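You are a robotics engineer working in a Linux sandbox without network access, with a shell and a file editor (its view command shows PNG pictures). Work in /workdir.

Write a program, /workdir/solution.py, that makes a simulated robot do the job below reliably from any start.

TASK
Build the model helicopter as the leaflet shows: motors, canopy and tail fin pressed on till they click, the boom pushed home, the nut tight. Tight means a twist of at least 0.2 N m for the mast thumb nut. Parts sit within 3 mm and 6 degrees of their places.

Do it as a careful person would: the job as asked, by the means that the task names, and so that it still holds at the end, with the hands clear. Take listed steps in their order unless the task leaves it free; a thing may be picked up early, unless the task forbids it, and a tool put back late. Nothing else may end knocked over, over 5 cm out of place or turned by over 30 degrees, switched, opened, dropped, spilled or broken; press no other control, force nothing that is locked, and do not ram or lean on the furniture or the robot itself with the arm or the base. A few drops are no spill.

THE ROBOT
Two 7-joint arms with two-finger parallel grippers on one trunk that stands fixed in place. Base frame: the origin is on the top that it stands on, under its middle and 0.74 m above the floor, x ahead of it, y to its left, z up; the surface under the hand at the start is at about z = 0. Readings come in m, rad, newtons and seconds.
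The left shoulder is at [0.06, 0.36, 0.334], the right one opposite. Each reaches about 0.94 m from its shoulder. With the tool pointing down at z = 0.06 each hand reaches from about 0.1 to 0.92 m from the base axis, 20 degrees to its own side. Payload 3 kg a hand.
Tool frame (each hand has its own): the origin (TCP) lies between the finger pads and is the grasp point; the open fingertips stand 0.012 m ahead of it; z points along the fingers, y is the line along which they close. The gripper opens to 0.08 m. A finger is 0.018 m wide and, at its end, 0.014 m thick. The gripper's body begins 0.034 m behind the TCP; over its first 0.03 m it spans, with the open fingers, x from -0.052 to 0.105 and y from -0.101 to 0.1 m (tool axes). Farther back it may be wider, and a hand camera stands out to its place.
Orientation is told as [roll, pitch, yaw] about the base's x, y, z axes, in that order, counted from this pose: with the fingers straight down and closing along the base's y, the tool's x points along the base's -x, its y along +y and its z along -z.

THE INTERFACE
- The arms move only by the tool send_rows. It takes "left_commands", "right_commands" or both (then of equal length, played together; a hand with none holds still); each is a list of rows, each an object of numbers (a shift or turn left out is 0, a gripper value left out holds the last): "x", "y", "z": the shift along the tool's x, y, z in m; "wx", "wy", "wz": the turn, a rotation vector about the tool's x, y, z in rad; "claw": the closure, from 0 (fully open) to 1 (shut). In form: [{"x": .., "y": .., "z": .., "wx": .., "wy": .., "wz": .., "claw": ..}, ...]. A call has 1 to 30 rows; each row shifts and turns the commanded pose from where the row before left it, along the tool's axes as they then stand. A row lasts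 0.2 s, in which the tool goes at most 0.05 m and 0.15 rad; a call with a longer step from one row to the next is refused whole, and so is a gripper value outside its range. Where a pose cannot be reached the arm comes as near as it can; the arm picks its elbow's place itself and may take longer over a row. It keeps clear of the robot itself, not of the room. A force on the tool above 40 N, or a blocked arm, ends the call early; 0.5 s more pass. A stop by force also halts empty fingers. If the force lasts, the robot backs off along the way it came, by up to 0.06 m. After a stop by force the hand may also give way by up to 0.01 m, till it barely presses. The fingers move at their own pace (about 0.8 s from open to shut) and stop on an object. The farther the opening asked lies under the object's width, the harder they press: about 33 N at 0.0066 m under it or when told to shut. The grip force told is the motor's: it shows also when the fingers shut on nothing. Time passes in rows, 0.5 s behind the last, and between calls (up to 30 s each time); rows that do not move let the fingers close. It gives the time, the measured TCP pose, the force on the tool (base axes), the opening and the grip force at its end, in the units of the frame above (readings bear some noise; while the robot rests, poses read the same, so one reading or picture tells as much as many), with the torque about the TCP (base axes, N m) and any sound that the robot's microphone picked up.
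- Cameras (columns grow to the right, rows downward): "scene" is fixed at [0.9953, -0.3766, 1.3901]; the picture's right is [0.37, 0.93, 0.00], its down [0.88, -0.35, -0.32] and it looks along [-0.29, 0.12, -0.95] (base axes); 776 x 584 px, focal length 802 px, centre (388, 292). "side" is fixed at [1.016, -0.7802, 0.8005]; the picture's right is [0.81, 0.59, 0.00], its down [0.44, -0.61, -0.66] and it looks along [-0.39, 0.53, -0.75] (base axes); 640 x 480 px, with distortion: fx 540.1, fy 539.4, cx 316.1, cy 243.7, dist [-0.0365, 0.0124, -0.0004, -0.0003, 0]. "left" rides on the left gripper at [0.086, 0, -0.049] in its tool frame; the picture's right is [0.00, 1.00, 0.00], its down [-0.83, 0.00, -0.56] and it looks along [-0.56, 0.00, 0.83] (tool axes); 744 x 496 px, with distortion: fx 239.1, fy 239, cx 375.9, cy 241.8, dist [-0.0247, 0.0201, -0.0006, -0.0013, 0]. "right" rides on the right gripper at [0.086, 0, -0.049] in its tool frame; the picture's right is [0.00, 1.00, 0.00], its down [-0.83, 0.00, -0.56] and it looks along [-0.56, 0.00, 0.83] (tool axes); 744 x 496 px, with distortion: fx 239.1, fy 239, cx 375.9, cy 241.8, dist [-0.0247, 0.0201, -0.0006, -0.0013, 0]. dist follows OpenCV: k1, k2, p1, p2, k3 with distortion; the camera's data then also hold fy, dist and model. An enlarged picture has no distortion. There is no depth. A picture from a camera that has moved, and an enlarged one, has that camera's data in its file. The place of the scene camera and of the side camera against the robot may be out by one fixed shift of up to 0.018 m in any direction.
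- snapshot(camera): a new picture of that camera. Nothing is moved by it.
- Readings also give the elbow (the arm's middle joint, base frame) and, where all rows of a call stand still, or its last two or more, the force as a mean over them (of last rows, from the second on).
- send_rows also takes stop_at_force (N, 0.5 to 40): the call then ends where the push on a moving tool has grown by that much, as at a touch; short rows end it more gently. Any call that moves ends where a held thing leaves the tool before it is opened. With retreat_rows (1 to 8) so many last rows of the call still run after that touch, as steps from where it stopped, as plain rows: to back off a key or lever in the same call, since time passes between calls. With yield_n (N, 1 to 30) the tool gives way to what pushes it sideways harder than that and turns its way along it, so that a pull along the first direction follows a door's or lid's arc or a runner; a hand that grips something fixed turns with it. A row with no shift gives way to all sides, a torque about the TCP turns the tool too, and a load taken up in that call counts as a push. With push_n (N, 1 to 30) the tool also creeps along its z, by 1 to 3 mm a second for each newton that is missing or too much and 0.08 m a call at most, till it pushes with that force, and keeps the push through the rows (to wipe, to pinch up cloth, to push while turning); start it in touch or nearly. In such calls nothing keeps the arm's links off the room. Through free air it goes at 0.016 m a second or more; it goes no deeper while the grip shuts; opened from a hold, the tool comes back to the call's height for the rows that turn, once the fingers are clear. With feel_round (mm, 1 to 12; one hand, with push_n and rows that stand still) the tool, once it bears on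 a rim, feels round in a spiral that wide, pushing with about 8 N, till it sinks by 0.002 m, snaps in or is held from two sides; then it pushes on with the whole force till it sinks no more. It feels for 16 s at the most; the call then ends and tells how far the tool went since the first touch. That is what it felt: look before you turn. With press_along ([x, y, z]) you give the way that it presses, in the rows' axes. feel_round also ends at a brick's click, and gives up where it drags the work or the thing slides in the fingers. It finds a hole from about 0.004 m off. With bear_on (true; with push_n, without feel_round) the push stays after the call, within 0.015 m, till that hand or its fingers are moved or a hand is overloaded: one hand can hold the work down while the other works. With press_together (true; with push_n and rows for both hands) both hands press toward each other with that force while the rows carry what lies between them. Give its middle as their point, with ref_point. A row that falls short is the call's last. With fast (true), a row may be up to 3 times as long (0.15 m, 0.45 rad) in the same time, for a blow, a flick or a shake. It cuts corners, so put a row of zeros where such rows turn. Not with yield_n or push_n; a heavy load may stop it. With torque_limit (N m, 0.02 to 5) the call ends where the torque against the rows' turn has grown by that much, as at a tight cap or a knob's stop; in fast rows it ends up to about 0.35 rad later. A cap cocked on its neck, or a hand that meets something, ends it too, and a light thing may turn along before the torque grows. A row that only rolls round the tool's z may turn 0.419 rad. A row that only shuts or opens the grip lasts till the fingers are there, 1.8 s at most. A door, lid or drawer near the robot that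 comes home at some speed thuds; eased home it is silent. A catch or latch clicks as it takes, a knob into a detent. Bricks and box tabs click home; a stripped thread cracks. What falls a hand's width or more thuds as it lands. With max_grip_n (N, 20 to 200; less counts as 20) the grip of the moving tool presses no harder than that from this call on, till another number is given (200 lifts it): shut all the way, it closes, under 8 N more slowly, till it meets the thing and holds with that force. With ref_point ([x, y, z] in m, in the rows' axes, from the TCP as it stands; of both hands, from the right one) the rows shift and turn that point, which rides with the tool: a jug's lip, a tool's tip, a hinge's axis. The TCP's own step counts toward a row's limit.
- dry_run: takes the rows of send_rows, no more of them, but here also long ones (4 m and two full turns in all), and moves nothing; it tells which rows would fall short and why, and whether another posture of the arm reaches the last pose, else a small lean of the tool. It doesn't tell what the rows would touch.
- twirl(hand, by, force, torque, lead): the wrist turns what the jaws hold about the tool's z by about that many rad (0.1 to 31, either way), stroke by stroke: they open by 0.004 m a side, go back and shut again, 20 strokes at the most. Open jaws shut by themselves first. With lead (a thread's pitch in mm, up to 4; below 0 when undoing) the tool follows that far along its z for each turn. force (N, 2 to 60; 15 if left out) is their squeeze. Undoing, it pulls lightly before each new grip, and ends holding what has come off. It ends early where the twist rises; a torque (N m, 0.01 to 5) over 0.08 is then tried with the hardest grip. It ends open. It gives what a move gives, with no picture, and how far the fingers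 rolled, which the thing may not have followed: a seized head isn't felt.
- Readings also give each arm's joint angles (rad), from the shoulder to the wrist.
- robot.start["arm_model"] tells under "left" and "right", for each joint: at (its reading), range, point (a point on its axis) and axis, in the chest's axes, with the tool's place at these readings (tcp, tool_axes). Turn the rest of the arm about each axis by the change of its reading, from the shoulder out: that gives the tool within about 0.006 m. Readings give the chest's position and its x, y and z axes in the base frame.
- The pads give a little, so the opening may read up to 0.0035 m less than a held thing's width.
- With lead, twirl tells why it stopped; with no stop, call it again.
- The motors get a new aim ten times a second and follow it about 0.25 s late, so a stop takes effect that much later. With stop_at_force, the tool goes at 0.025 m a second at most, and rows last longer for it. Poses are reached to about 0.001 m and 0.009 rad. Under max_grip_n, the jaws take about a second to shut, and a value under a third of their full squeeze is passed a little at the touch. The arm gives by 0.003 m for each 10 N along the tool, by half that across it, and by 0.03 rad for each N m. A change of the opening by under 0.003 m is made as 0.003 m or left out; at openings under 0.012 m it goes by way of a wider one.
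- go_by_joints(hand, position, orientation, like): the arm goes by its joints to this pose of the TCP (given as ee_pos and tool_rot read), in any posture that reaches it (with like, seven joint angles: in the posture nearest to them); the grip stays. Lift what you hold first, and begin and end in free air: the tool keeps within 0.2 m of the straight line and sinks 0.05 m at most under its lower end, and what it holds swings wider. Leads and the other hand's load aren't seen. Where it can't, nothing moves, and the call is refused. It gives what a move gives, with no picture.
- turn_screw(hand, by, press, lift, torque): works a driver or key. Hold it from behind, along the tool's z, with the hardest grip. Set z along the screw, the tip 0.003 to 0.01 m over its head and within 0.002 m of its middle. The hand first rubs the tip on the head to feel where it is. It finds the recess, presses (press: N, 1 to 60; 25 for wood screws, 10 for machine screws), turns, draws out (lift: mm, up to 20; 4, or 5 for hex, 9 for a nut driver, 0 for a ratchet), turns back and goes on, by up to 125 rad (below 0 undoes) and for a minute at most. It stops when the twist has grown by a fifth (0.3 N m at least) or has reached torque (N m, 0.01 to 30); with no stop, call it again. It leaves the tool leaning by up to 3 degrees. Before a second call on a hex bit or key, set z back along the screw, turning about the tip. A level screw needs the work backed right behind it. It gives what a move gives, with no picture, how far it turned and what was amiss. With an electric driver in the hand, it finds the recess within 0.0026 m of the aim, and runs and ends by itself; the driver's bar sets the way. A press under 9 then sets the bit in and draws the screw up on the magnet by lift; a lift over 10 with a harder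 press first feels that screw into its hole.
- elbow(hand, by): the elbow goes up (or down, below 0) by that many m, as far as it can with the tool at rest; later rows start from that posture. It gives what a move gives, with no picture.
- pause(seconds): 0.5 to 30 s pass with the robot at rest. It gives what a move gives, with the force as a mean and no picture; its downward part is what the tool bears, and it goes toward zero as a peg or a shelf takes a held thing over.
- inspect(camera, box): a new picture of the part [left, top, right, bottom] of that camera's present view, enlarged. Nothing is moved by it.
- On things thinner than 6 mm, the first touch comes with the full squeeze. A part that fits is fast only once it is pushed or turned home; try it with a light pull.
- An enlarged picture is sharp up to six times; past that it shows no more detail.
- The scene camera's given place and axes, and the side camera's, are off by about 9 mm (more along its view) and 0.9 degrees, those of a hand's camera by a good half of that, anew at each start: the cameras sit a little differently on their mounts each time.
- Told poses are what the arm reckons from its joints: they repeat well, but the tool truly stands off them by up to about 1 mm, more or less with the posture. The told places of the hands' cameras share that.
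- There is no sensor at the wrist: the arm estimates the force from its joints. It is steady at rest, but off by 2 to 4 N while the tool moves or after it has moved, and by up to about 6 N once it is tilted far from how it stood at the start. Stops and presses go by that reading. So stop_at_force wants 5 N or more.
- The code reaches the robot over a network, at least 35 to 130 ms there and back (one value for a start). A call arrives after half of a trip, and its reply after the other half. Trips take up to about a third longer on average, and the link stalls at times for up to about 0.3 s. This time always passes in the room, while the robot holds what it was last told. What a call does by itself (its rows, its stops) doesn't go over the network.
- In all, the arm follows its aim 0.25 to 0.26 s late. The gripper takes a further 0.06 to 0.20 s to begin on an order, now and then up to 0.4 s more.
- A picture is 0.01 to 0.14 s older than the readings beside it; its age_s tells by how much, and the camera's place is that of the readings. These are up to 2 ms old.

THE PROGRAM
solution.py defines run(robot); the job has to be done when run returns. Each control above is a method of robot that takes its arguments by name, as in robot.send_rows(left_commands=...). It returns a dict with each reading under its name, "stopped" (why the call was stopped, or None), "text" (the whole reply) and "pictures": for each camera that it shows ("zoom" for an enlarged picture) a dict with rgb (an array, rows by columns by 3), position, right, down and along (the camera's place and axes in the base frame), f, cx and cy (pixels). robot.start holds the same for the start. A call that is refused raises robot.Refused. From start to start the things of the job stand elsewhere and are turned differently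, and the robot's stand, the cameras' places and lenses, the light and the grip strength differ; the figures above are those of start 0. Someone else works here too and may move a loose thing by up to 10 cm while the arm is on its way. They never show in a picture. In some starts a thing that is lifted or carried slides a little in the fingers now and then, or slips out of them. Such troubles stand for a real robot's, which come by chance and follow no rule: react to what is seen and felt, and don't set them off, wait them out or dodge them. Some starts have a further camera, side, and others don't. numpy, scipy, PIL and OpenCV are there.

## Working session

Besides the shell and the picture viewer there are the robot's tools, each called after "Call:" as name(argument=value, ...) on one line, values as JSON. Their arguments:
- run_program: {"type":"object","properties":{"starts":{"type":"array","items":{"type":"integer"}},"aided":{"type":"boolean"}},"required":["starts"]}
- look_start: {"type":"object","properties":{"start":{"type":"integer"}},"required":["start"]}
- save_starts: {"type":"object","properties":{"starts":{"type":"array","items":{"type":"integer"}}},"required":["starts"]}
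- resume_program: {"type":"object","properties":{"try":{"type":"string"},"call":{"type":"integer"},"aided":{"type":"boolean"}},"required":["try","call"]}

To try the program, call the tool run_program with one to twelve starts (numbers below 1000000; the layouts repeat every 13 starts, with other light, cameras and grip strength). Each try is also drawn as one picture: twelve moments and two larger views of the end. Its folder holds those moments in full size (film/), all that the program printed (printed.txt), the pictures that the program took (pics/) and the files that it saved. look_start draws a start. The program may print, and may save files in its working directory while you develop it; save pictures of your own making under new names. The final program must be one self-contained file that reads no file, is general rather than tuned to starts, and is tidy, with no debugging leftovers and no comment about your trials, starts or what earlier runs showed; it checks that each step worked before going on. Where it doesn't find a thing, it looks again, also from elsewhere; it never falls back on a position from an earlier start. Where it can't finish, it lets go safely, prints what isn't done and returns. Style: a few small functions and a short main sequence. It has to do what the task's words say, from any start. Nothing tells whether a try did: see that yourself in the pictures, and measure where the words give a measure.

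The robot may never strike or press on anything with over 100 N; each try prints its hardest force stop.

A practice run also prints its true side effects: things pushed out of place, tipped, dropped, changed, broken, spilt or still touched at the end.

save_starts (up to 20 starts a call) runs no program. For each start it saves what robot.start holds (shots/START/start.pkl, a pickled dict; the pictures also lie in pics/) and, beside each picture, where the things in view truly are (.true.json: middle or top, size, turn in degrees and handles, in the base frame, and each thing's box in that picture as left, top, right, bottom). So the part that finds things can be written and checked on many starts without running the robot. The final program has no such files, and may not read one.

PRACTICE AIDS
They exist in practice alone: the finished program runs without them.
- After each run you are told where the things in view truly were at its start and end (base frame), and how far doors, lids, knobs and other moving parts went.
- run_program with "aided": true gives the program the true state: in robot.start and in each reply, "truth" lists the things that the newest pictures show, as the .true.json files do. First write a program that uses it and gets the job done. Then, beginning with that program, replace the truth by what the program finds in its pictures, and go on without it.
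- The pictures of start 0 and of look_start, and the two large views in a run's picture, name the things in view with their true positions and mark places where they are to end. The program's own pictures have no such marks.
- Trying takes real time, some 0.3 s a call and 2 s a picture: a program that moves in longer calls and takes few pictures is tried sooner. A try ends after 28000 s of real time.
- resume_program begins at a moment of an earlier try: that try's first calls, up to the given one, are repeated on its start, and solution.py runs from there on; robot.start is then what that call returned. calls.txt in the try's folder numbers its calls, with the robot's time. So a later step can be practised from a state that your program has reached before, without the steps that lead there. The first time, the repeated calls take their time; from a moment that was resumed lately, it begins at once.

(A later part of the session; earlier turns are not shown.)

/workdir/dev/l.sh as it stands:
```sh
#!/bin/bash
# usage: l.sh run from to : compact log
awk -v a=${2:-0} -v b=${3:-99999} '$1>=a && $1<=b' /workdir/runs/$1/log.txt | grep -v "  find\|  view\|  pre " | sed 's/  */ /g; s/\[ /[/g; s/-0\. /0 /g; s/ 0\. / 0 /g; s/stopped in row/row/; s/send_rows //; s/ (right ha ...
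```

Call:
run_program(starts=[0,1,2,3,4,8], aided=true)

```text
start 0: the program ran to its end; ended at 695 s after 537 calls; force stops 0; side effects: none; picture: runs/024_start0/film.png
truly, at the start (base frame, m): helicopter chassis middle [0.502, -0.273, 0.104], turned 90.0 degrees; flight battery middle [0.422, -0.427, 0.019], turned 94.0 degrees; white main gear middle [0.447, 0.14, 0.016], turned 90.0 degrees; grey main gear middle [0.55, 0.14, 0.016], turned 90.0 degrees; swash plate middle [0.642, -0.222, 0.016], turned 90.0 degrees; mast sleeve middle [0.642, -0.162, 0.022], turned 90.0 degrees; black rotor middle [0.532, -0.62, 0.017], turned -180.0 degrees; yellow rotor middle [0.532, -0.56, 0.017], turned -180.0 degrees; balance bar middle [0.512, -0.504, 0.016], turned 90.0 degrees; tail boom middle [0.647, 0.063, 0.03], turned 90.0 degrees; red motor middle [0.642, -0.342, 0.026], turned 90.0 degrees; blue motor middle [0.642, -0.287, 0.033], turned 90.0 degrees; helicopter canopy middle [0.632, -0.43, 0.031], turned 90.0 degrees; mast thumb nut middle [0.642, -0.107, 0.019], turned 90.0 degrees; tail fin middle [0.567, 0.049, 0.03], turned 90.0 degrees; helicopter leaflet middle [0.237, -0.28, 0.133], turned 92.0 degrees
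truly, at the end (base frame, m): helicopter chassis middle [0.502, -0.275, 0.104], turned 88.0 degrees; flight battery middle [0.5, -0.341, 0.052], turned 88.0 degrees; white main gear middle [0.503, -0.265, 0.078], turned 87.0 degrees; grey main gear middle [0.503, -0.265, 0.092], turned 134.0 degrees; swash plate middle [0.503, -0.265, 0.106], turned 88.0 degrees; mast sleeve middle [0.642, -0.162, 0.022], turned 90.0 degrees; black rotor middle [0.532, -0.62, 0.017], turned -180.0 degrees; yellow rotor middle [0.532, -0.56, 0.017], turned -180.0 degrees; balance bar middle [0.512, -0.504, 0.016], turned 90.0 degrees; tail boom middle [0.508, -0.114, 0.053], turned 88.0 degrees; red motor middle [0.501, -0.3, 0.059], turned 44.0 degrees; blue motor middle [0.504, -0.228, 0.065], turned -138.0 degrees; helicopter canopy middle [0.499, -0.357, 0.063], turned 88.0 degrees; mast thumb nut middle [0.642, -0.107, 0.019], turned 90.0 degrees; tail fin middle [0.51, -0.022, 0.074], turned 91.0 degrees; helicopter project board middle [0.532, -0.232, 0.011], turned 90.0 degrees
 428  556s TROUBLE the fin does not sit right
 449  580s TROUBLE the fin does not sit right
 470  608s TROUBLE the fin does not sit right
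 491  638s TROUBLE the fin does not sit right
 514  666s TROUBLE the fin does not sit right
 535  692s TROUBLE the fin does not sit right
 535  692s TROUBLE the fin does not sit right
Not done: fin, black rotor, sleeve, yellow rotor, balance bar, nut; the fin does not sit right.
 537  695s END real 1701 s cpu 120 s mem 315

start 1: the program ran to its end; ended at 810 s after 607 calls; force stops 0; side effects: none; picture: runs/024_start1/film.png
truly, at the start (base frame, m): helicopter chassis middle [0.517, -0.26, 0.104], turned 91.0 degrees; flight battery middle [0.439, -0.415, 0.019], turned 95.0 degrees; white main gear middle [0.456, 0.152, 0.016], turned 91.0 degrees; grey main gear middle [0.559, 0.154, 0.016], turned 91.0 degrees; swash plate middle [0.656, -0.207, 0.016], turned 91.0 degrees; mast sleeve middle [0.655, -0.147, 0.022], turned 91.0 degrees; black rotor middle [0.552, -0.607, 0.017], turned -179.0 degrees; yellow rotor middle [0.551, -0.547, 0.017], turned -179.0 degrees; balance bar middle [0.53, -0.491, 0.016], turned 91.0 degrees; tail boom middle [0.657, 0.078, 0.03], turned 91.0 degrees; red motor middle [0.658, -0.327, 0.026], turned 91.0 degrees; blue motor middle [0.657, -0.272, 0.033], turned 91.0 degrees; helicopter canopy middle [0.649, -0.415, 0.031], turned 91.0 degrees; mast thumb nut middle [0.654, -0.092, 0.019], turned 91.0 degrees; tail fin middle [0.577, 0.063, 0.03], turned 91.0 degrees; helicopter leaflet middle [0.237, -0.276, 0.133], turned 89.0 degrees
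truly, at the end (base frame, m): helicopter chassis middle [0.507, -0.259, 0.104], turned 89.0 degrees; flight battery middle [0.506, -0.325, 0.052], turned 90.0 degrees; white main gear middle [0.507, -0.248, 0.078], turned 88.0 degrees; grey main gear middle [0.507, -0.248, 0.092], turned 133.0 degrees; swash plate middle [0.507, -0.248, 0.105], turned 88.0 degrees; mast sleeve middle [0.507, -0.248, 0.141], turned 92.0 degrees; black rotor middle [0.507, -0.248, 0.12], turned -89.0 degrees; yellow rotor middle [0.568, -0.262, 0.017], turned -91.0 degrees; balance bar middle [0.53, -0.491, 0.016], turned 91.0 degrees; tail boom middle [0.509, -0.098, 0.053], turned 89.0 degrees; red motor middle [0.507, -0.284, 0.059], turned 44.0 degrees; blue motor middle [0.508, -0.212, 0.065], turned -132.0 degrees; helicopter canopy middle [0.506, -0.341, 0.063], turned 89.0 degrees; mast thumb nut middle [0.654, -0.092, 0.019], turned 91.0 degrees; tail fin middle [0.51, -0.006, 0.074], turned 89.0 degrees; helicopter project board middle [0.546, -0.219, 0.011], turned 91.0 degrees
 500  676s TROUBLE the yellow rotor is not where it was
 521  703s TROUBLE the yellow rotor is not where it was
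 542  728s TROUBLE the yellow rotor is not where it was
 563  754s TROUBLE the yellow rotor is not where it was
 584  780s TROUBLE the yellow rotor is not where it was
 605  806s TROUBLE the yellow rotor is not where it was
 605  806s TROUBLE the yellow rotor is not where it was
Not done: yellow rotor, balance bar, nut; the yellow rotor is not where it was.
 607  810s END real 1919 s cpu 136 s mem 316

start 2: the program ran to its end; ended at 706 s after 563 calls; force stops 0; side effects: none; picture: runs/024_start2/film.png
truly, at the start (base frame, m): helicopter chassis middle [0.565, -0.214, 0.104], turned 91.0 degrees; flight battery middle [0.487, -0.368, 0.019], turned 95.0 degrees; white main gear middle [0.506, 0.199, 0.016], turned 91.0 degrees; grey main gear middle [0.609, 0.2, 0.016], turned 91.0 degrees; swash plate middle [0.705, -0.161, 0.016], turned 91.0 degrees; mast sleeve middle [0.704, -0.101, 0.022], turned 91.0 degrees; black rotor middle [0.599, -0.56, 0.017], turned -179.0 degrees; yellow rotor middle [0.599, -0.5, 0.017], turned -179.0 degrees; balance bar middle [0.578, -0.444, 0.016], turned 91.0 degrees; tail boom middle [0.707, 0.124, 0.03], turned 91.0 degrees; red motor middle [0.706, -0.281, 0.026], turned 91.0 degrees; blue motor middle [0.706, -0.226, 0.033], turned 91.0 degrees; helicopter canopy middle [0.697, -0.369, 0.031], turned 91.0 degrees; mast thumb nut middle [0.704, -0.046, 0.019], turned 91.0 degrees; tail fin middle [0.627, 0.109, 0.03], turned 91.0 degrees; helicopter leaflet middle [0.309, -0.269, 0.133], turned 90.0 degrees
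truly, at the end (base frame, m): helicopter chassis middle [0.562, -0.217, 0.104], turned 91.0 degrees; flight battery middle [0.563, -0.284, 0.053], turned 91.0 degrees; white main gear middle [0.562, -0.207, 0.078], turned 90.0 degrees; grey main gear middle [0.562, -0.207, 0.092], turned 75.0 degrees; swash plate middle [0.562, -0.207, 0.106], turned 90.0 degrees; mast sleeve middle [0.704, -0.101, 0.022], turned 91.0 degrees; black rotor middle [0.599, -0.56, 0.017], turned -179.0 degrees; yellow rotor middle [0.599, -0.5, 0.017], turned -179.0 degrees; balance bar middle [0.578, -0.445, 0.016], turned 91.0 degrees; tail boom middle [0.559, -0.056, 0.053], turned 92.0 degrees; red motor middle [0.562, -0.242, 0.059], turned 150.0 degrees; blue motor middle [0.561, -0.17, 0.065], turned -134.0 degrees; helicopter canopy middle [0.563, -0.299, 0.063], turned 91.0 degrees; mast thumb nut middle [0.704, -0.046, 0.019], turned 91.0 degrees; tail fin middle [0.556, 0.035, 0.074], turned 90.0 degrees; helicopter project board middle [0.595, -0.173, 0.011], turned 91.0 degrees
 231  308s TROUBLE the left arm did not get where it should (stopped in row 8 (left hand): the held thing left
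 456  581s TROUBLE the fin does not sit right
 477  605s TROUBLE the fin does not sit right
 498  630s TROUBLE the fin does not sit right
 519  653s TROUBLE the fin does not sit right
 540  678s TROUBLE the fin does not sit right
 561  703s TROUBLE the fin does not sit right
 561  703s TROUBLE the fin does not sit right
Not done: fin, black rotor, sleeve, yellow rotor, balance bar, nut; the fin does not sit right.
 563  706s END real 1639 s cpu 117 s mem 316

start 3: the program ran to its end; ended at 217 s after 176 calls; force stops 0; side effects: none; picture: runs/024_start3/film.png
truly, at the start (base frame, m): helicopter chassis middle [0.56, -0.211, 0.104], turned 90.0 degrees; flight battery middle [0.48, -0.365, 0.019], turned 94.0 degrees; white main gear middle [0.505, 0.202, 0.016], turned 90.0 degrees; grey main gear middle [0.608, 0.202, 0.016], turned 90.0 degrees; swash plate middle [0.7, -0.16, 0.016], turned 90.0 degrees; mast sleeve middle [0.7, -0.1, 0.022], turned 90.0 degrees; black rotor middle [0.59, -0.558, 0.017], turned -180.0 degrees; yellow rotor middle [0.59, -0.498, 0.017], turned -180.0 degrees; balance bar middle [0.57, -0.442, 0.016], turned 90.0 degrees; tail boom middle [0.705, 0.125, 0.03], turned 90.0 degrees; red motor middle [0.7, -0.28, 0.026], turned 90.0 degrees; blue motor middle [0.7, -0.225, 0.033], turned 90.0 degrees; helicopter canopy middle [0.69, -0.368, 0.031], turned 90.0 degrees; mast thumb nut middle [0.7, -0.045, 0.019], turned 90.0 degrees; tail fin middle [0.625, 0.111, 0.03], turned 90.0 degrees; helicopter project board middle [0.59, -0.17, 0.011], turned 90.0 degrees
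truly, at the end (base frame, m): helicopter chassis middle [0.56, -0.211, 0.104], turned 90.0 degrees; flight battery middle [0.48, -0.365, 0.019], turned 94.0 degrees; white main gear middle [0.505, 0.202, 0.016], turned 90.0 degrees; grey main gear middle [0.608, 0.202, 0.016], turned 90.0 degrees; swash plate middle [0.701, -0.159, 0.016], turned 90.0 degrees; mast sleeve middle [0.7, -0.1, 0.022], turned 90.0 degrees; black rotor middle [0.59, -0.558, 0.017], turned -180.0 degrees; yellow rotor middle [0.59, -0.498, 0.017], turned -180.0 degrees; balance bar middle [0.57, -0.442, 0.016], turned 90.0 degrees; tail boom middle [0.705, 0.125, 0.03], turned 90.0 degrees; red motor middle [0.56, -0.236, 0.059], turned 134.0 degrees; blue motor middle [0.691, -0.175, 0.023], turned 148.0 degrees; helicopter canopy middle [0.69, -0.368, 0.031], turned 90.0 degrees; mast thumb nut middle [0.7, -0.045, 0.019], turned 90.0 degrees; tail fin middle [0.625, 0.111, 0.03], turned 90.0 degrees; helicopter project board middle [0.59, -0.17, 0.011], turned 90.0 degrees
  83  123s TROUBLE the right arm did not get where it should (stopped in row 8 (right hand): the held thing le
 102  140s TROUBLE not found: blue motor
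 120  159s TROUBLE not found: blue motor
 138  177s TROUBLE not found: blue motor
 156  193s TROUBLE not found: blue motor
 174  212s TROUBLE not found: blue motor
 174  212s TROUBLE not found: blue motor
Not done: blue motor, battery, canopy, white gear, grey gear, swash plate, boom, fin, black rotor, sleeve, yellow rotor, balance bar, nut; not found: blue motor.
 176  217s END real 537 s cpu 65 s mem 414

start 4: the program ran to its end; ended at 767 s after 604 calls; force stops 0; side effects: none; picture: runs/024_start4/film.png
truly, at the start (base frame, m): helicopter chassis middle [0.56, -0.216, 0.104], turned 91.0 degrees; flight battery middle [0.483, -0.372, 0.019], turned 95.0 degrees; white main gear middle [0.498, 0.196, 0.016], turned 91.0 degrees; grey main gear middle [0.601, 0.198, 0.016], turned 91.0 degrees; swash plate middle [0.699, -0.163, 0.016], turned 91.0 degrees; mast sleeve middle [0.698, -0.103, 0.022], turned 91.0 degrees; black rotor middle [0.597, -0.563, 0.017], turned -179.0 degrees; yellow rotor middle [0.595, -0.503, 0.017], turned -179.0 degrees; balance bar middle [0.574, -0.447, 0.016], turned 91.0 degrees; tail boom middle [0.699, 0.122, 0.03], turned 91.0 degrees; red motor middle [0.701, -0.283, 0.026], turned 91.0 degrees; blue motor middle [0.7, -0.228, 0.033], turned 91.0 degrees; helicopter canopy middle [0.693, -0.371, 0.031], turned 91.0 degrees; mast thumb nut middle [0.697, -0.048, 0.019], turned 91.0 degrees; tail fin middle [0.619, 0.107, 0.03], turned 91.0 degrees; helicopter leaflet middle [0.282, -0.289, 0.133], turned 89.0 degrees
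truly, at the end (base frame, m): helicopter chassis middle [0.55, -0.215, 0.104], turned 88.0 degrees; flight battery middle [0.547, -0.281, 0.052], turned 88.0 degrees; white main gear middle [0.55, -0.205, 0.078], turned 90.0 degrees; grey main gear middle [0.55, -0.204, 0.092], turned 134.0 degrees; swash plate middle [0.55, -0.204, 0.106], turned 87.0 degrees; mast sleeve middle [0.698, -0.103, 0.022], turned 91.0 degrees; black rotor middle [0.597, -0.563, 0.017], turned -179.0 degrees; yellow rotor middle [0.595, -0.503, 0.017], turned -179.0 degrees; balance bar middle [0.574, -0.447, 0.016], turned 91.0 degrees; tail boom middle [0.554, -0.065, 0.051], turned 79.0 degrees; red motor middle [0.549, -0.24, 0.059], turned 135.0 degrees; blue motor middle [0.551, -0.168, 0.065], turned -137.0 degrees; helicopter canopy middle [0.546, -0.297, 0.063], turned 88.0 degrees; mast thumb nut middle [0.697, -0.048, 0.019], turned 91.0 degrees; tail fin middle [0.619, 0.107, 0.03], turned 91.0 degrees; helicopter project board middle [0.589, -0.175, 0.011], turned 91.0 degrees
 258  346s TROUBLE the swash plate is not where it was
 356  468s TROUBLE the helicopter is not where it was
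 403  525s TROUBLE the helicopter is not where it was
 447  579s TROUBLE the helicopter is not where it was
 496  637s TROUBLE the helicopter is not where it was
 543  693s TROUBLE the helicopter is not where it was
 593  752s TROUBLE the helicopter is not where it was
 593  752s TROUBLE the helicopter is not where it was
Not done: boom, fin, black rotor, sleeve, yellow rotor, balance bar, nut; the helicopter is not where it was.
 604  767s END real 1759 s cpu 113 s mem 329

start 8: the program ran to its end; ended at 429 s after 284 calls; force stops 0; side effects: kh gear high is still touched; picture: runs/024_start8/film.png
truly, at the start (base frame, m): helicopter chassis middle [0.575, -0.031, 0.104], turned 90.0 degrees; flight battery middle [0.495, -0.185, 0.019], turned 94.0 degrees; white main gear middle [0.521, 0.382, 0.016], turned 90.0 degrees; grey main gear middle [0.624, 0.381, 0.016], turned 90.0 degrees; swash plate middle [0.715, 0.019, 0.016], turned 90.0 degrees; mast sleeve middle [0.715, 0.079, 0.022], turned 90.0 degrees; black rotor middle [0.605, -0.379, 0.017], turned 180.0 degrees; yellow rotor middle [0.605, -0.319, 0.017], turned 180.0 degrees; balance bar middle [0.585, -0.262, 0.016], turned 90.0 degrees; tail boom middle [0.721, 0.304, 0.03], turned 90.0 degrees; red motor middle [0.715, -0.101, 0.026], turned 90.0 degrees; blue motor middle [0.715, -0.046, 0.033], turned 90.0 degrees; helicopter canopy middle [0.705, -0.189, 0.031], turned 90.0 degrees; mast thumb nut middle [0.715, 0.134, 0.019], turned 90.0 degrees; tail fin middle [0.641, 0.291, 0.03], turned 90.0 degrees; helicopter leaflet middle [0.277, -0.08, 0.133], turned 76.0 degrees
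truly, at the end (base frame, m): helicopter chassis middle [0.572, -0.036, 0.104], turned 91.0 degrees; flight battery middle [0.573, -0.101, 0.052], turned 91.0 degrees; white main gear middle [0.572, -0.025, 0.078], turned -135.0 degrees; grey main gear middle [0.605, 0.252, 0.133], turned -146.0 degrees; swash plate middle [0.715, 0.019, 0.016], turned 90.0 degrees; mast sleeve middle [0.715, 0.079, 0.022], turned 90.0 degrees; black rotor middle [0.605, -0.379, 0.017], turned 180.0 degrees; yellow rotor middle [0.605, -0.319, 0.017], turned 180.0 degrees; balance bar middle [0.585, -0.263, 0.016], turned 90.0 degrees; tail boom middle [0.721, 0.304, 0.03], turned 90.0 degrees; red motor middle [0.572, -0.061, 0.059], turned 136.0 degrees; blue motor middle [0.572, 0.011, 0.065], turned -40.0 degrees; helicopter canopy middle [0.573, -0.118, 0.063], turned 91.0 degrees; mast thumb nut middle [0.716, 0.134, 0.019], turned 90.0 degrees; tail fin middle [0.641, 0.29, 0.03], turned 90.0 degrees; helicopter project board middle [0.605, 0.009, 0.011], turned 90.0 degrees
 272  399s TROUBLE the left arm did not get where it should (out of reach)
 274  404s TROUBLE the left arm did not get where it should (out of reach)
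 276  409s TROUBLE the left arm did not get where it should (out of reach)
 278  414s TROUBLE the left arm did not get where it should (out of reach)
 280  419s TROUBLE the left arm did not get where it should (out of reach)
 282  424s TROUBLE the left arm did not get where it should (out of reach)
 282  424s TROUBLE the left arm did not get where it should (out of reach)
Not done: grey gear, swash plate, boom, fin, black rotor, sleeve, yellow rotor, balance bar, nut; the left arm did not get where it should (out of reach).
 284  429s TROUBLE the left arm did not get where it should (out of reach)
 284  429s END real 1098 s cpu 93 s mem 260
```

```bash
cd /workdir; for s in 0 2; do echo "--- $s"; dev/l.sh 024_start$s 370 460 150 | sed -n '/===== fin/,$p' | head -24; done; echo "--- 4"; dev/l.sh 024_start4 300 403 150 | sed -n '/===== boom/,$p'; echo "--- 8"; dev/l.sh 024_start8 215 274 210
```

```text
--- 0
 444 569s ===== fin
 448 580s fit 69 model:check fin sh 0.70 d [-0.17 -1.33 0.22 0 -0.01 -0.41] at [503.54 -264.84 49.3 ]
 449 580s fit 70 check:fit fin sh 0.73 d [0.83 0.15 -4.15 -0.16 0.55 2.27] at [512.86 -29.14 49.18]
 449 580s TROUBLE the fin does not sit right
--- 2
 383 498s ===== fin
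 388 508s fit 61 part:glance fin sh 0.84 d [-0.53 -0.21 0 0 0 -2.61] at [627.46 102.64 8.93]
 389 508s plan ('left head 91 lean 0', 'left head 91 lean 1')
 392 513s fit 62 part:approach fin sh 0.70 d [-0.38 -1.03 0.07 0 0 -0.93] at [627.07 101.61 23.5 ]
 396 518s held fin 13.0 of 14.0 37.9
 399 522s grip canopy right head 91 lean 42
 402 526s fit 63 model:approach fin sh 0.57 d [1.29 -0.9 -0.41 0 0 -0.13] at [565.75 -282.28 63.2 ]
 406 532s held canopy 47.3 of 48.7 37.8
 413 538s bear 24 right [565.5 -282.3 63.1] F [-0.8 1.8 25.4] aim [-3.4 1.14 -8.63] False
 414 538s fit 64 model:insert fin sh 0.83 d [-4.25 -0.51 -0.2 0 0 1.02] at [554.87 27.87 49.8 ]
 415 538s fit 65 model:insert fin sh 0.79 d [0.01 -0.01 0 0 0 0 ] at [556.91 27. 61.07]
 417 540s fit 66 load:insert fin sh 0.64 d [-0.48 0.13 -0.64 -0.06 0.32 1.7 ] at [557.09 26.71 86.86]
 424 547s GAP 0.2 lateral [0.44 -0.49 0.19] F [-0.1, 0.3, 0.4]
 427 551s bear 24 right [565.4 -282.2 63.1] F [-0.2 2.3 25. ] aim [-3.3 1.04 -8.63] False
 428 551s grip fin left head 92 lean 1
 431 553s fit 67 model:approach fin sh 0.77 d [0.18 -0.51 -0.38 0 0. -0.17] at [557.08 26.8 78.38]
 445 566s left {} [556.4 27. 72.4] F [1.3, 2.0, 17.0] open 0.0082 ['heard: snap']
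 445 566s bear 33 left [556.4 27. 72.4] F [1. 2.2 17.4] aim [-2.49 0.89 -8.59] True
 447 569s relax right [565.3 -282.4 62.9] F [-0.3 1.8 24.2] aim [-3.2 1.24 -8.43]
 449 570s relaxed right [563.1 -281.6 63. ] F [1.9 -0.5 1. ] aim [0. 0 0.]
 455 581s fit 68 model:check fin sh 0.71 d [-2.12 0.67 0.05 0 -0.01 -1.06] at [561.96 -207.84 48.66]
 456 581s fit 69 check:fit fin sh 0.60 d [0.84 0.24 -4.64 -0.3 0.78 0.62] at [559.09 28.03 48.1 ]
 456 581s TROUBLE the fin does not sit right
--- 4
 306 407s ===== boom
 309 412s plan ('left head 271 lean 15', 'left head 269 lean 16')
 312 417s fit 54 part:approach boom sh 0.61 d [-5.79 10.9 0.05 0 0 0 ] at [698.04 139.02 23.66]
 316 423s held boom 10.1 of 9.8 36.2
 319 426s grip canopy right head 89 lean 42
 322 431s fit 55 model:approach boom sh 0.70 d [0.69 -0.3 -0.38 0 0. 0.11] at [557.05 -277.02 63.62]
 327 439s held canopy 47.0 of 48.7 36.4
 333 444s bear 24 right [557. -277.4 63.8] F [-1.2 1.3 24.6] aim [-2.17 0.6 -8.65] False
 334 444s fit 56 model:insert boom sh 0.80 d [0.15 -0.11 0.04 0 0 -0.25] at [560.33 -115.19 50.04]
 335 444s fit 57 model:insert boom sh 0.44 d [-0.06 -0.01 0 0 0 0 ] at [560.56 -115.49 46.3 ]
 337 446s fit 58 load:insert boom sh 0.59 d [-1.36 0 2.1 -0.02 3.01 0.95] at [563.43 -1.64 62. ]
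 346 456s GAP -9.2 lateral [-3.64 -9.09 1.61] F [0.2, 2.1, 0.5]
 352 461s bear 24 right [557.7 -280.5 62.4] F [-1.7 -2.2 25.4] aim [-3.42 2.8 -9.53] False
 353 461s grip boom left head 89 lean 1
 356 468s fit 59 model:approach boom sh 0.15 d [6.35 9.98 -0.11 0 0. -1.93] at [571.46 66.56 54.63]
 356 468s TROUBLE the helicopter is not where it was
 357 470s relax right [557.8 -280.2 62.3] F [-1. -1.9 25. ] aim [-3.52 2.5 -9.43]
 360 472s relaxed right [555.8 -279.6 62.4] F [1.2 -1.2 -0.6] aim [0. 0 0.]
 382 495s ===== boom
 385 503s grip canopy right head 88 lean 42
 388 508s fit 60 model:approach boom sh 0.72 d [0.09 0.14 -0.02 0 0. 0.1 ] at [555.53 -278.95 63.65]
 392 515s held canopy 47.3 of 48.7 36.4
 399 520s bear 24 right [555.7 -279.1 63.2] F [-0.9 1.2 24.6] aim [-2.82 0.29 -9.15] False
 400 520s grip boom left head 88 lean 1
 403 525s fit 61 model:approach boom sh 0.20 d [7.34 13.73 -0.13 0 0 -2.79] at [572.94 68.45 54.59]
 403 525s TROUBLE the helicopter is not where it was
--- 8
 219 310s right {} [572.9 -91.1 98.3] F [-2.0, 4.5, 24.2] open 0.0 ['heard: snap']
 219 310s bear 33 right [572.9 -91.1 98.3] F [-1.1 4.2 23.2] aim [-2.51 -1.19 -9.74] True
 222 315s fit 33 model:check canopy sh 0.75 d [-0.65 -0.86 -0.33 0 0. -0.12] at [573.04 -25.16 49.87]
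 223 315s fit 34 check:fit canopy sh 0.84 d [-0.24 0.29 0.86 0.09 0 -0.16] at [572.32 -76.1 42.72]
 223 315s TRUTH ([0.573, -0.118, 0.063], 89.0, 0, [0.041, 0.084]) ([0.574, -0.036, 0.104], 89.0, 0, [0.009, 0.198])
 223 315s ===== white gear
 226 322s plan ('left head 120 lean 42', 'left head 255 lean 42')
 229 327s fit 35 part:approach white gear sh 0.67 d [1.8 -0.94 0.21 0 0. -0.47] at [521.46 381.3 28.81]
 233 332s held white gear 17.0 of 18.0 32.9
 236 338s fit 36 model:insert white gear sh 0.85 d [0.33 0.43 0.34 0 0 -0.04] at [573.44 -24.74 50.34]
 237 338s fit 37 model:insert white gear sh 0.88 d [-0.18 0.72 0 0. 0 0 ] at [573.26 -24.02 199.21]
 239 340s fit 38 load:insert white gear sh 0.43 d [-1.96 -0.22 -4.27 -0.04 3.29 -0.05] at [573.22 -22.06 227.03]
 242 345s left {'stop_at_force': 9} [572.3 -24.6 206. ] F [0.6, -0.5, 0.1] open 0.017 ['row 4: force']
 242 345s GAP 92.7 lateral [-0.14 0.27 109.97] F [0.6, -0.5, 0.1]
 244 346s fit 39 load:insert white gear sh 0.33 d [-0.18 -0.25 -0.68 -0.14 1.74 0.35] at [572.21 -24.96 235.02]
 247 351s left {'stop_at_force': 9} [570.7 -24.6 218.1] F [0.1, -1.8, -1.1] open 0.017 ['row 3: force']
 247 351s GAP 104.4 lateral [0.34 -0.58 121.74] F [0.1, -1.8, -1.1]
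 249 352s fit 40 load:insert white gear sh 0.28 d [-0.54 -0.11 -0.77 -0.09 2.64 -0.06] at [570.74 -24.05 234.93]
 252 361s GAP -0.7 lateral [0 -1.04 16.6 ] F [0.0, -2.0, -0.4]
 258 374s fit 41 model:check white gear sh 0.73 d [-2.04 -1.09 -0.15 0 0 1.29] at [571.15 -25.1 50.06]
 259 374s fit 42 check:fit white gear sh 0.55 d [0.3 -0.23 -0.65 0.17 0.04 0 ] at [571.11 -24.73 71.41]
 259 374s TRUTH ([0.572, -0.025, 0.078], -135.0, 0, [0.072, 0.085]) ([0.572, -0.036, 0.104], 91.0, 0, [0.009, 0.198])
 259 374s ===== grey gear
 262 382s plan ('left head 285 lean 42', 'left head 241 lean 42')
 265 387s fit 43 part:approach grey gear sh 0.67 d [0.17 -0.14 0.14 0 0 1.14] at [623.33 381.84 28.74]
 269 392s held grey gear 16.8 of 18.0 32.8
 272 399s TROUBLE the left arm did not get where it should (out of reach)
 273 400s spot [544.53 219.95 8.9 ] -90.14893152959435
 274 404s TROUBLE the left arm did not get where it should (out of reach)
```

```bash
cd /workdir; echo "--- 1"; dev/l.sh 024_start1 400 521 150 | sed -n '/===== black/,$p'; echo '--- 3'; dev/l.sh 024_start3 66 102; grep -c leant runs/024*/log.txt
```

```text
--- 1
 422 568s ===== black rotor
 423 568s plan ('right head 61 lean 42', 'right head 149 lean 42')
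 426 576s fit 69 part:approach black rotor sh 0.55 d [0.98 0.27 -0.05 0 0 -0.88] at [551.61 -607.26 27.73]
 430 581s held black rotor 17.2 of 18.0 33.1
 433 586s fit 70 model:insert black rotor sh 0.74 d [0.65 -0.32 0.28 0 0.01 -0.16] at [507.39 -249.25 50.28]
 434 586s fit 71 model:insert black rotor sh 0.94 d [0.17 0.25 0 0. 0 0 ] at [507.56 -249. 198.73]
 436 588s fit 72 load:insert black rotor sh 0.57 d [0.2 -0.16 0.03 -0.02 1.3 1.03] at [507.51 -249.16 229.53]
 440 597s GAP -0.3 lateral [-0.21 0.29 -0.33] F [-3.6, -2.8, 3.5]
 444 602s fit 73 model:check black rotor sh 0.65 d [-0.69 0.3 -0.23 0 0 0.07] at [506.81 -248.77 49.49]
 445 602s fit 74 check:fit black rotor sh 0.57 d [0.12 -0.1 0.58 0.18 0.3 -0.11] at [506.95 -248.63 113.57]
 445 602s TRUTH ([0.507, -0.248, 0.121], -91.0, 0, [0.113, 0.129]) ([0.507, -0.259, 0.104], 89.0, 0, [0.009, 0.198])
 445 602s ===== sleeve
 446 602s plan ('right head 105 lean 42', 'right head 104 lean 42')
 449 610s fit 75 part:approach sleeve sh 0.80 d [0.43 -0.17 0.01 0 0 -1.21] at [655.18 -147.93 30.85]
 456 618s held sleeve 12.2 of 13.0 32.8
 459 622s fit 76 model:insert sleeve sh 0.79 d [0.56 -0.04 0.25 0 0 -0.12] at [507.45 -248.73 50.25]
 460 622s fit 77 model:insert sleeve sh 0.92 d [-0.01 0.15 0 0. 0 0. ] at [507.43 -248.58 198.74]
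 462 624s fit 78 load:insert sleeve sh 0.77 d [0.49 -0.16 1.13 0.1 0.25 -0.04] at [507.24 -247.98 234.03]
 469 635s GAP 0.1 lateral [0.02 0.17 0.09] F [0.7, -0.9, 2.4]
 473 641s fit 79 model:check sleeve sh 0.62 d [-0.68 0.02 0.02 0 0 0.23] at [506.68 -248.64 49.77]
 474 641s fit 80 check:fit sleeve sh 0.87 d [-0.07 0.25 -0.69 -0.08 -0.07 0 ] at [506.65 -248.34 128.48]
 474 641s TRUTH ([0.507, -0.248, 0.141], 90.0, 0, [0.128, 0.154]) ([0.507, -0.259, 0.104], 89.0, 0, [0.009, 0.198])
 474 641s ===== yellow rotor
 475 641s plan ('right head 61 lean 42', 'right head 149 lean 42')
 478 648s fit 81 part:approach yellow rotor sh 0.64 d [0.53 0.08 0.15 0 0 -0.25] at [550.96 -547.14 27.94]
 482 653s held yellow rotor 16.8 of 18.0 33.1
 485 658s fit 82 model:insert yellow rotor sh 0.63 d [0.19 -0.05 0.24 0 0 -0.28] at [506.94 -248.6 50.24]
 486 658s fit 83 model:insert yellow rotor sh 0.81 d [0.15 0.04 0 0 0 0 ] at [507.09 -248.56 199. ]
 488 661s fit 84 load:insert yellow rotor sh 0.28 d [14.68 0.58 -1.21 0.02 -1.54 2.34] at [493.83 -241.52 228.49]
 495 670s GAP -0.2 lateral [0.3 0.16 -0.23] F [0.0, -3.6, 3.5]
 499 676s fit 85 model:check yellow rotor sh 0.59 d [-0.53 -0.09 -0.33 0 0 0.21] at [506.49 -248.75 49.68]
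 500 676s fit 86 check:fit yellow rotor sh 0.11 d [0.01 0.2 -11.83 -0.09 -0.01 -0.31] at [506.33 -248.67 143.14]
 500 676s TROUBLE the yellow rotor is not where it was
 516 690s ===== yellow rotor
 520 703s fit 87 model:check yellow rotor sh 0.58 d [-0.83 0.29 -0.22 0 0 -0.31] at [506.66 -248.48 49.45]
 521 703s fit 88 check:fit yellow rotor sh 0.13 d [-0.02 0.14 -8.34 -0.05 -0.02 -1.71] at [506.56 -248.43 146.42]
 521 703s TROUBLE the yellow rotor is not where it was
--- 3
 68 99s right {} [559.4 -235.8 83.2] F [-0.5, 0.3, 20.5] open 0.0109 ['heard: snap']
 68 99s bear 33 right [559.4 -235.8 83.2] F [-0.7 0.2 19.9] aim [-2.8 0.82 -8.57] True
 71 104s fit 8 model:check red motor sh 0.80 d [-0.21 0.08 -0.43 0 0.01 0.02] at [558.76 -199.48 48.47]
 72 104s fit 9 check:fit red motor sh 0.82 d [-0.07 -0.08 0.14 -0.09 -0.13 0 ] at [558.77 -235.59 40.61]
 72 104s TRUTH ([0.56, -0.236, 0.059], 134.0, 0, [0.041, 0.076]) ([0.56, -0.211, 0.104], 90.0, 0, [0.009, 0.198])
 72 104s ===== blue motor
 73 104s plan ('right head 105 lean 20', 'right head 240 lean 20')
 76 113s fit 10 part:approach blue motor sh 0.75 d [0.21 0.91 -0.11 0 0 5.23] at [699.26 -224.1 36.31]
 81 119s held blue motor 16.7 of 18.0 43.4
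 83 123s right {} [661.2 -190. 139.9] F [-0.4, -0.1, 0.2] open 0.0 ['row 8: the held thing left the tool']
 83 123s TROUBLE the right arm did not get where it should (row 8: the held thing left the tool; the commanded pose is now the measured one)
 102 140s TROUBLE not found: blue motor
runs/024_start0/log.txt:0
runs/024_start1/log.txt:0
runs/024_start2/log.txt:0
runs/024_start3/log.txt:0
runs/024_start4/log.txt:0
runs/024_start8/log.txt:0
```

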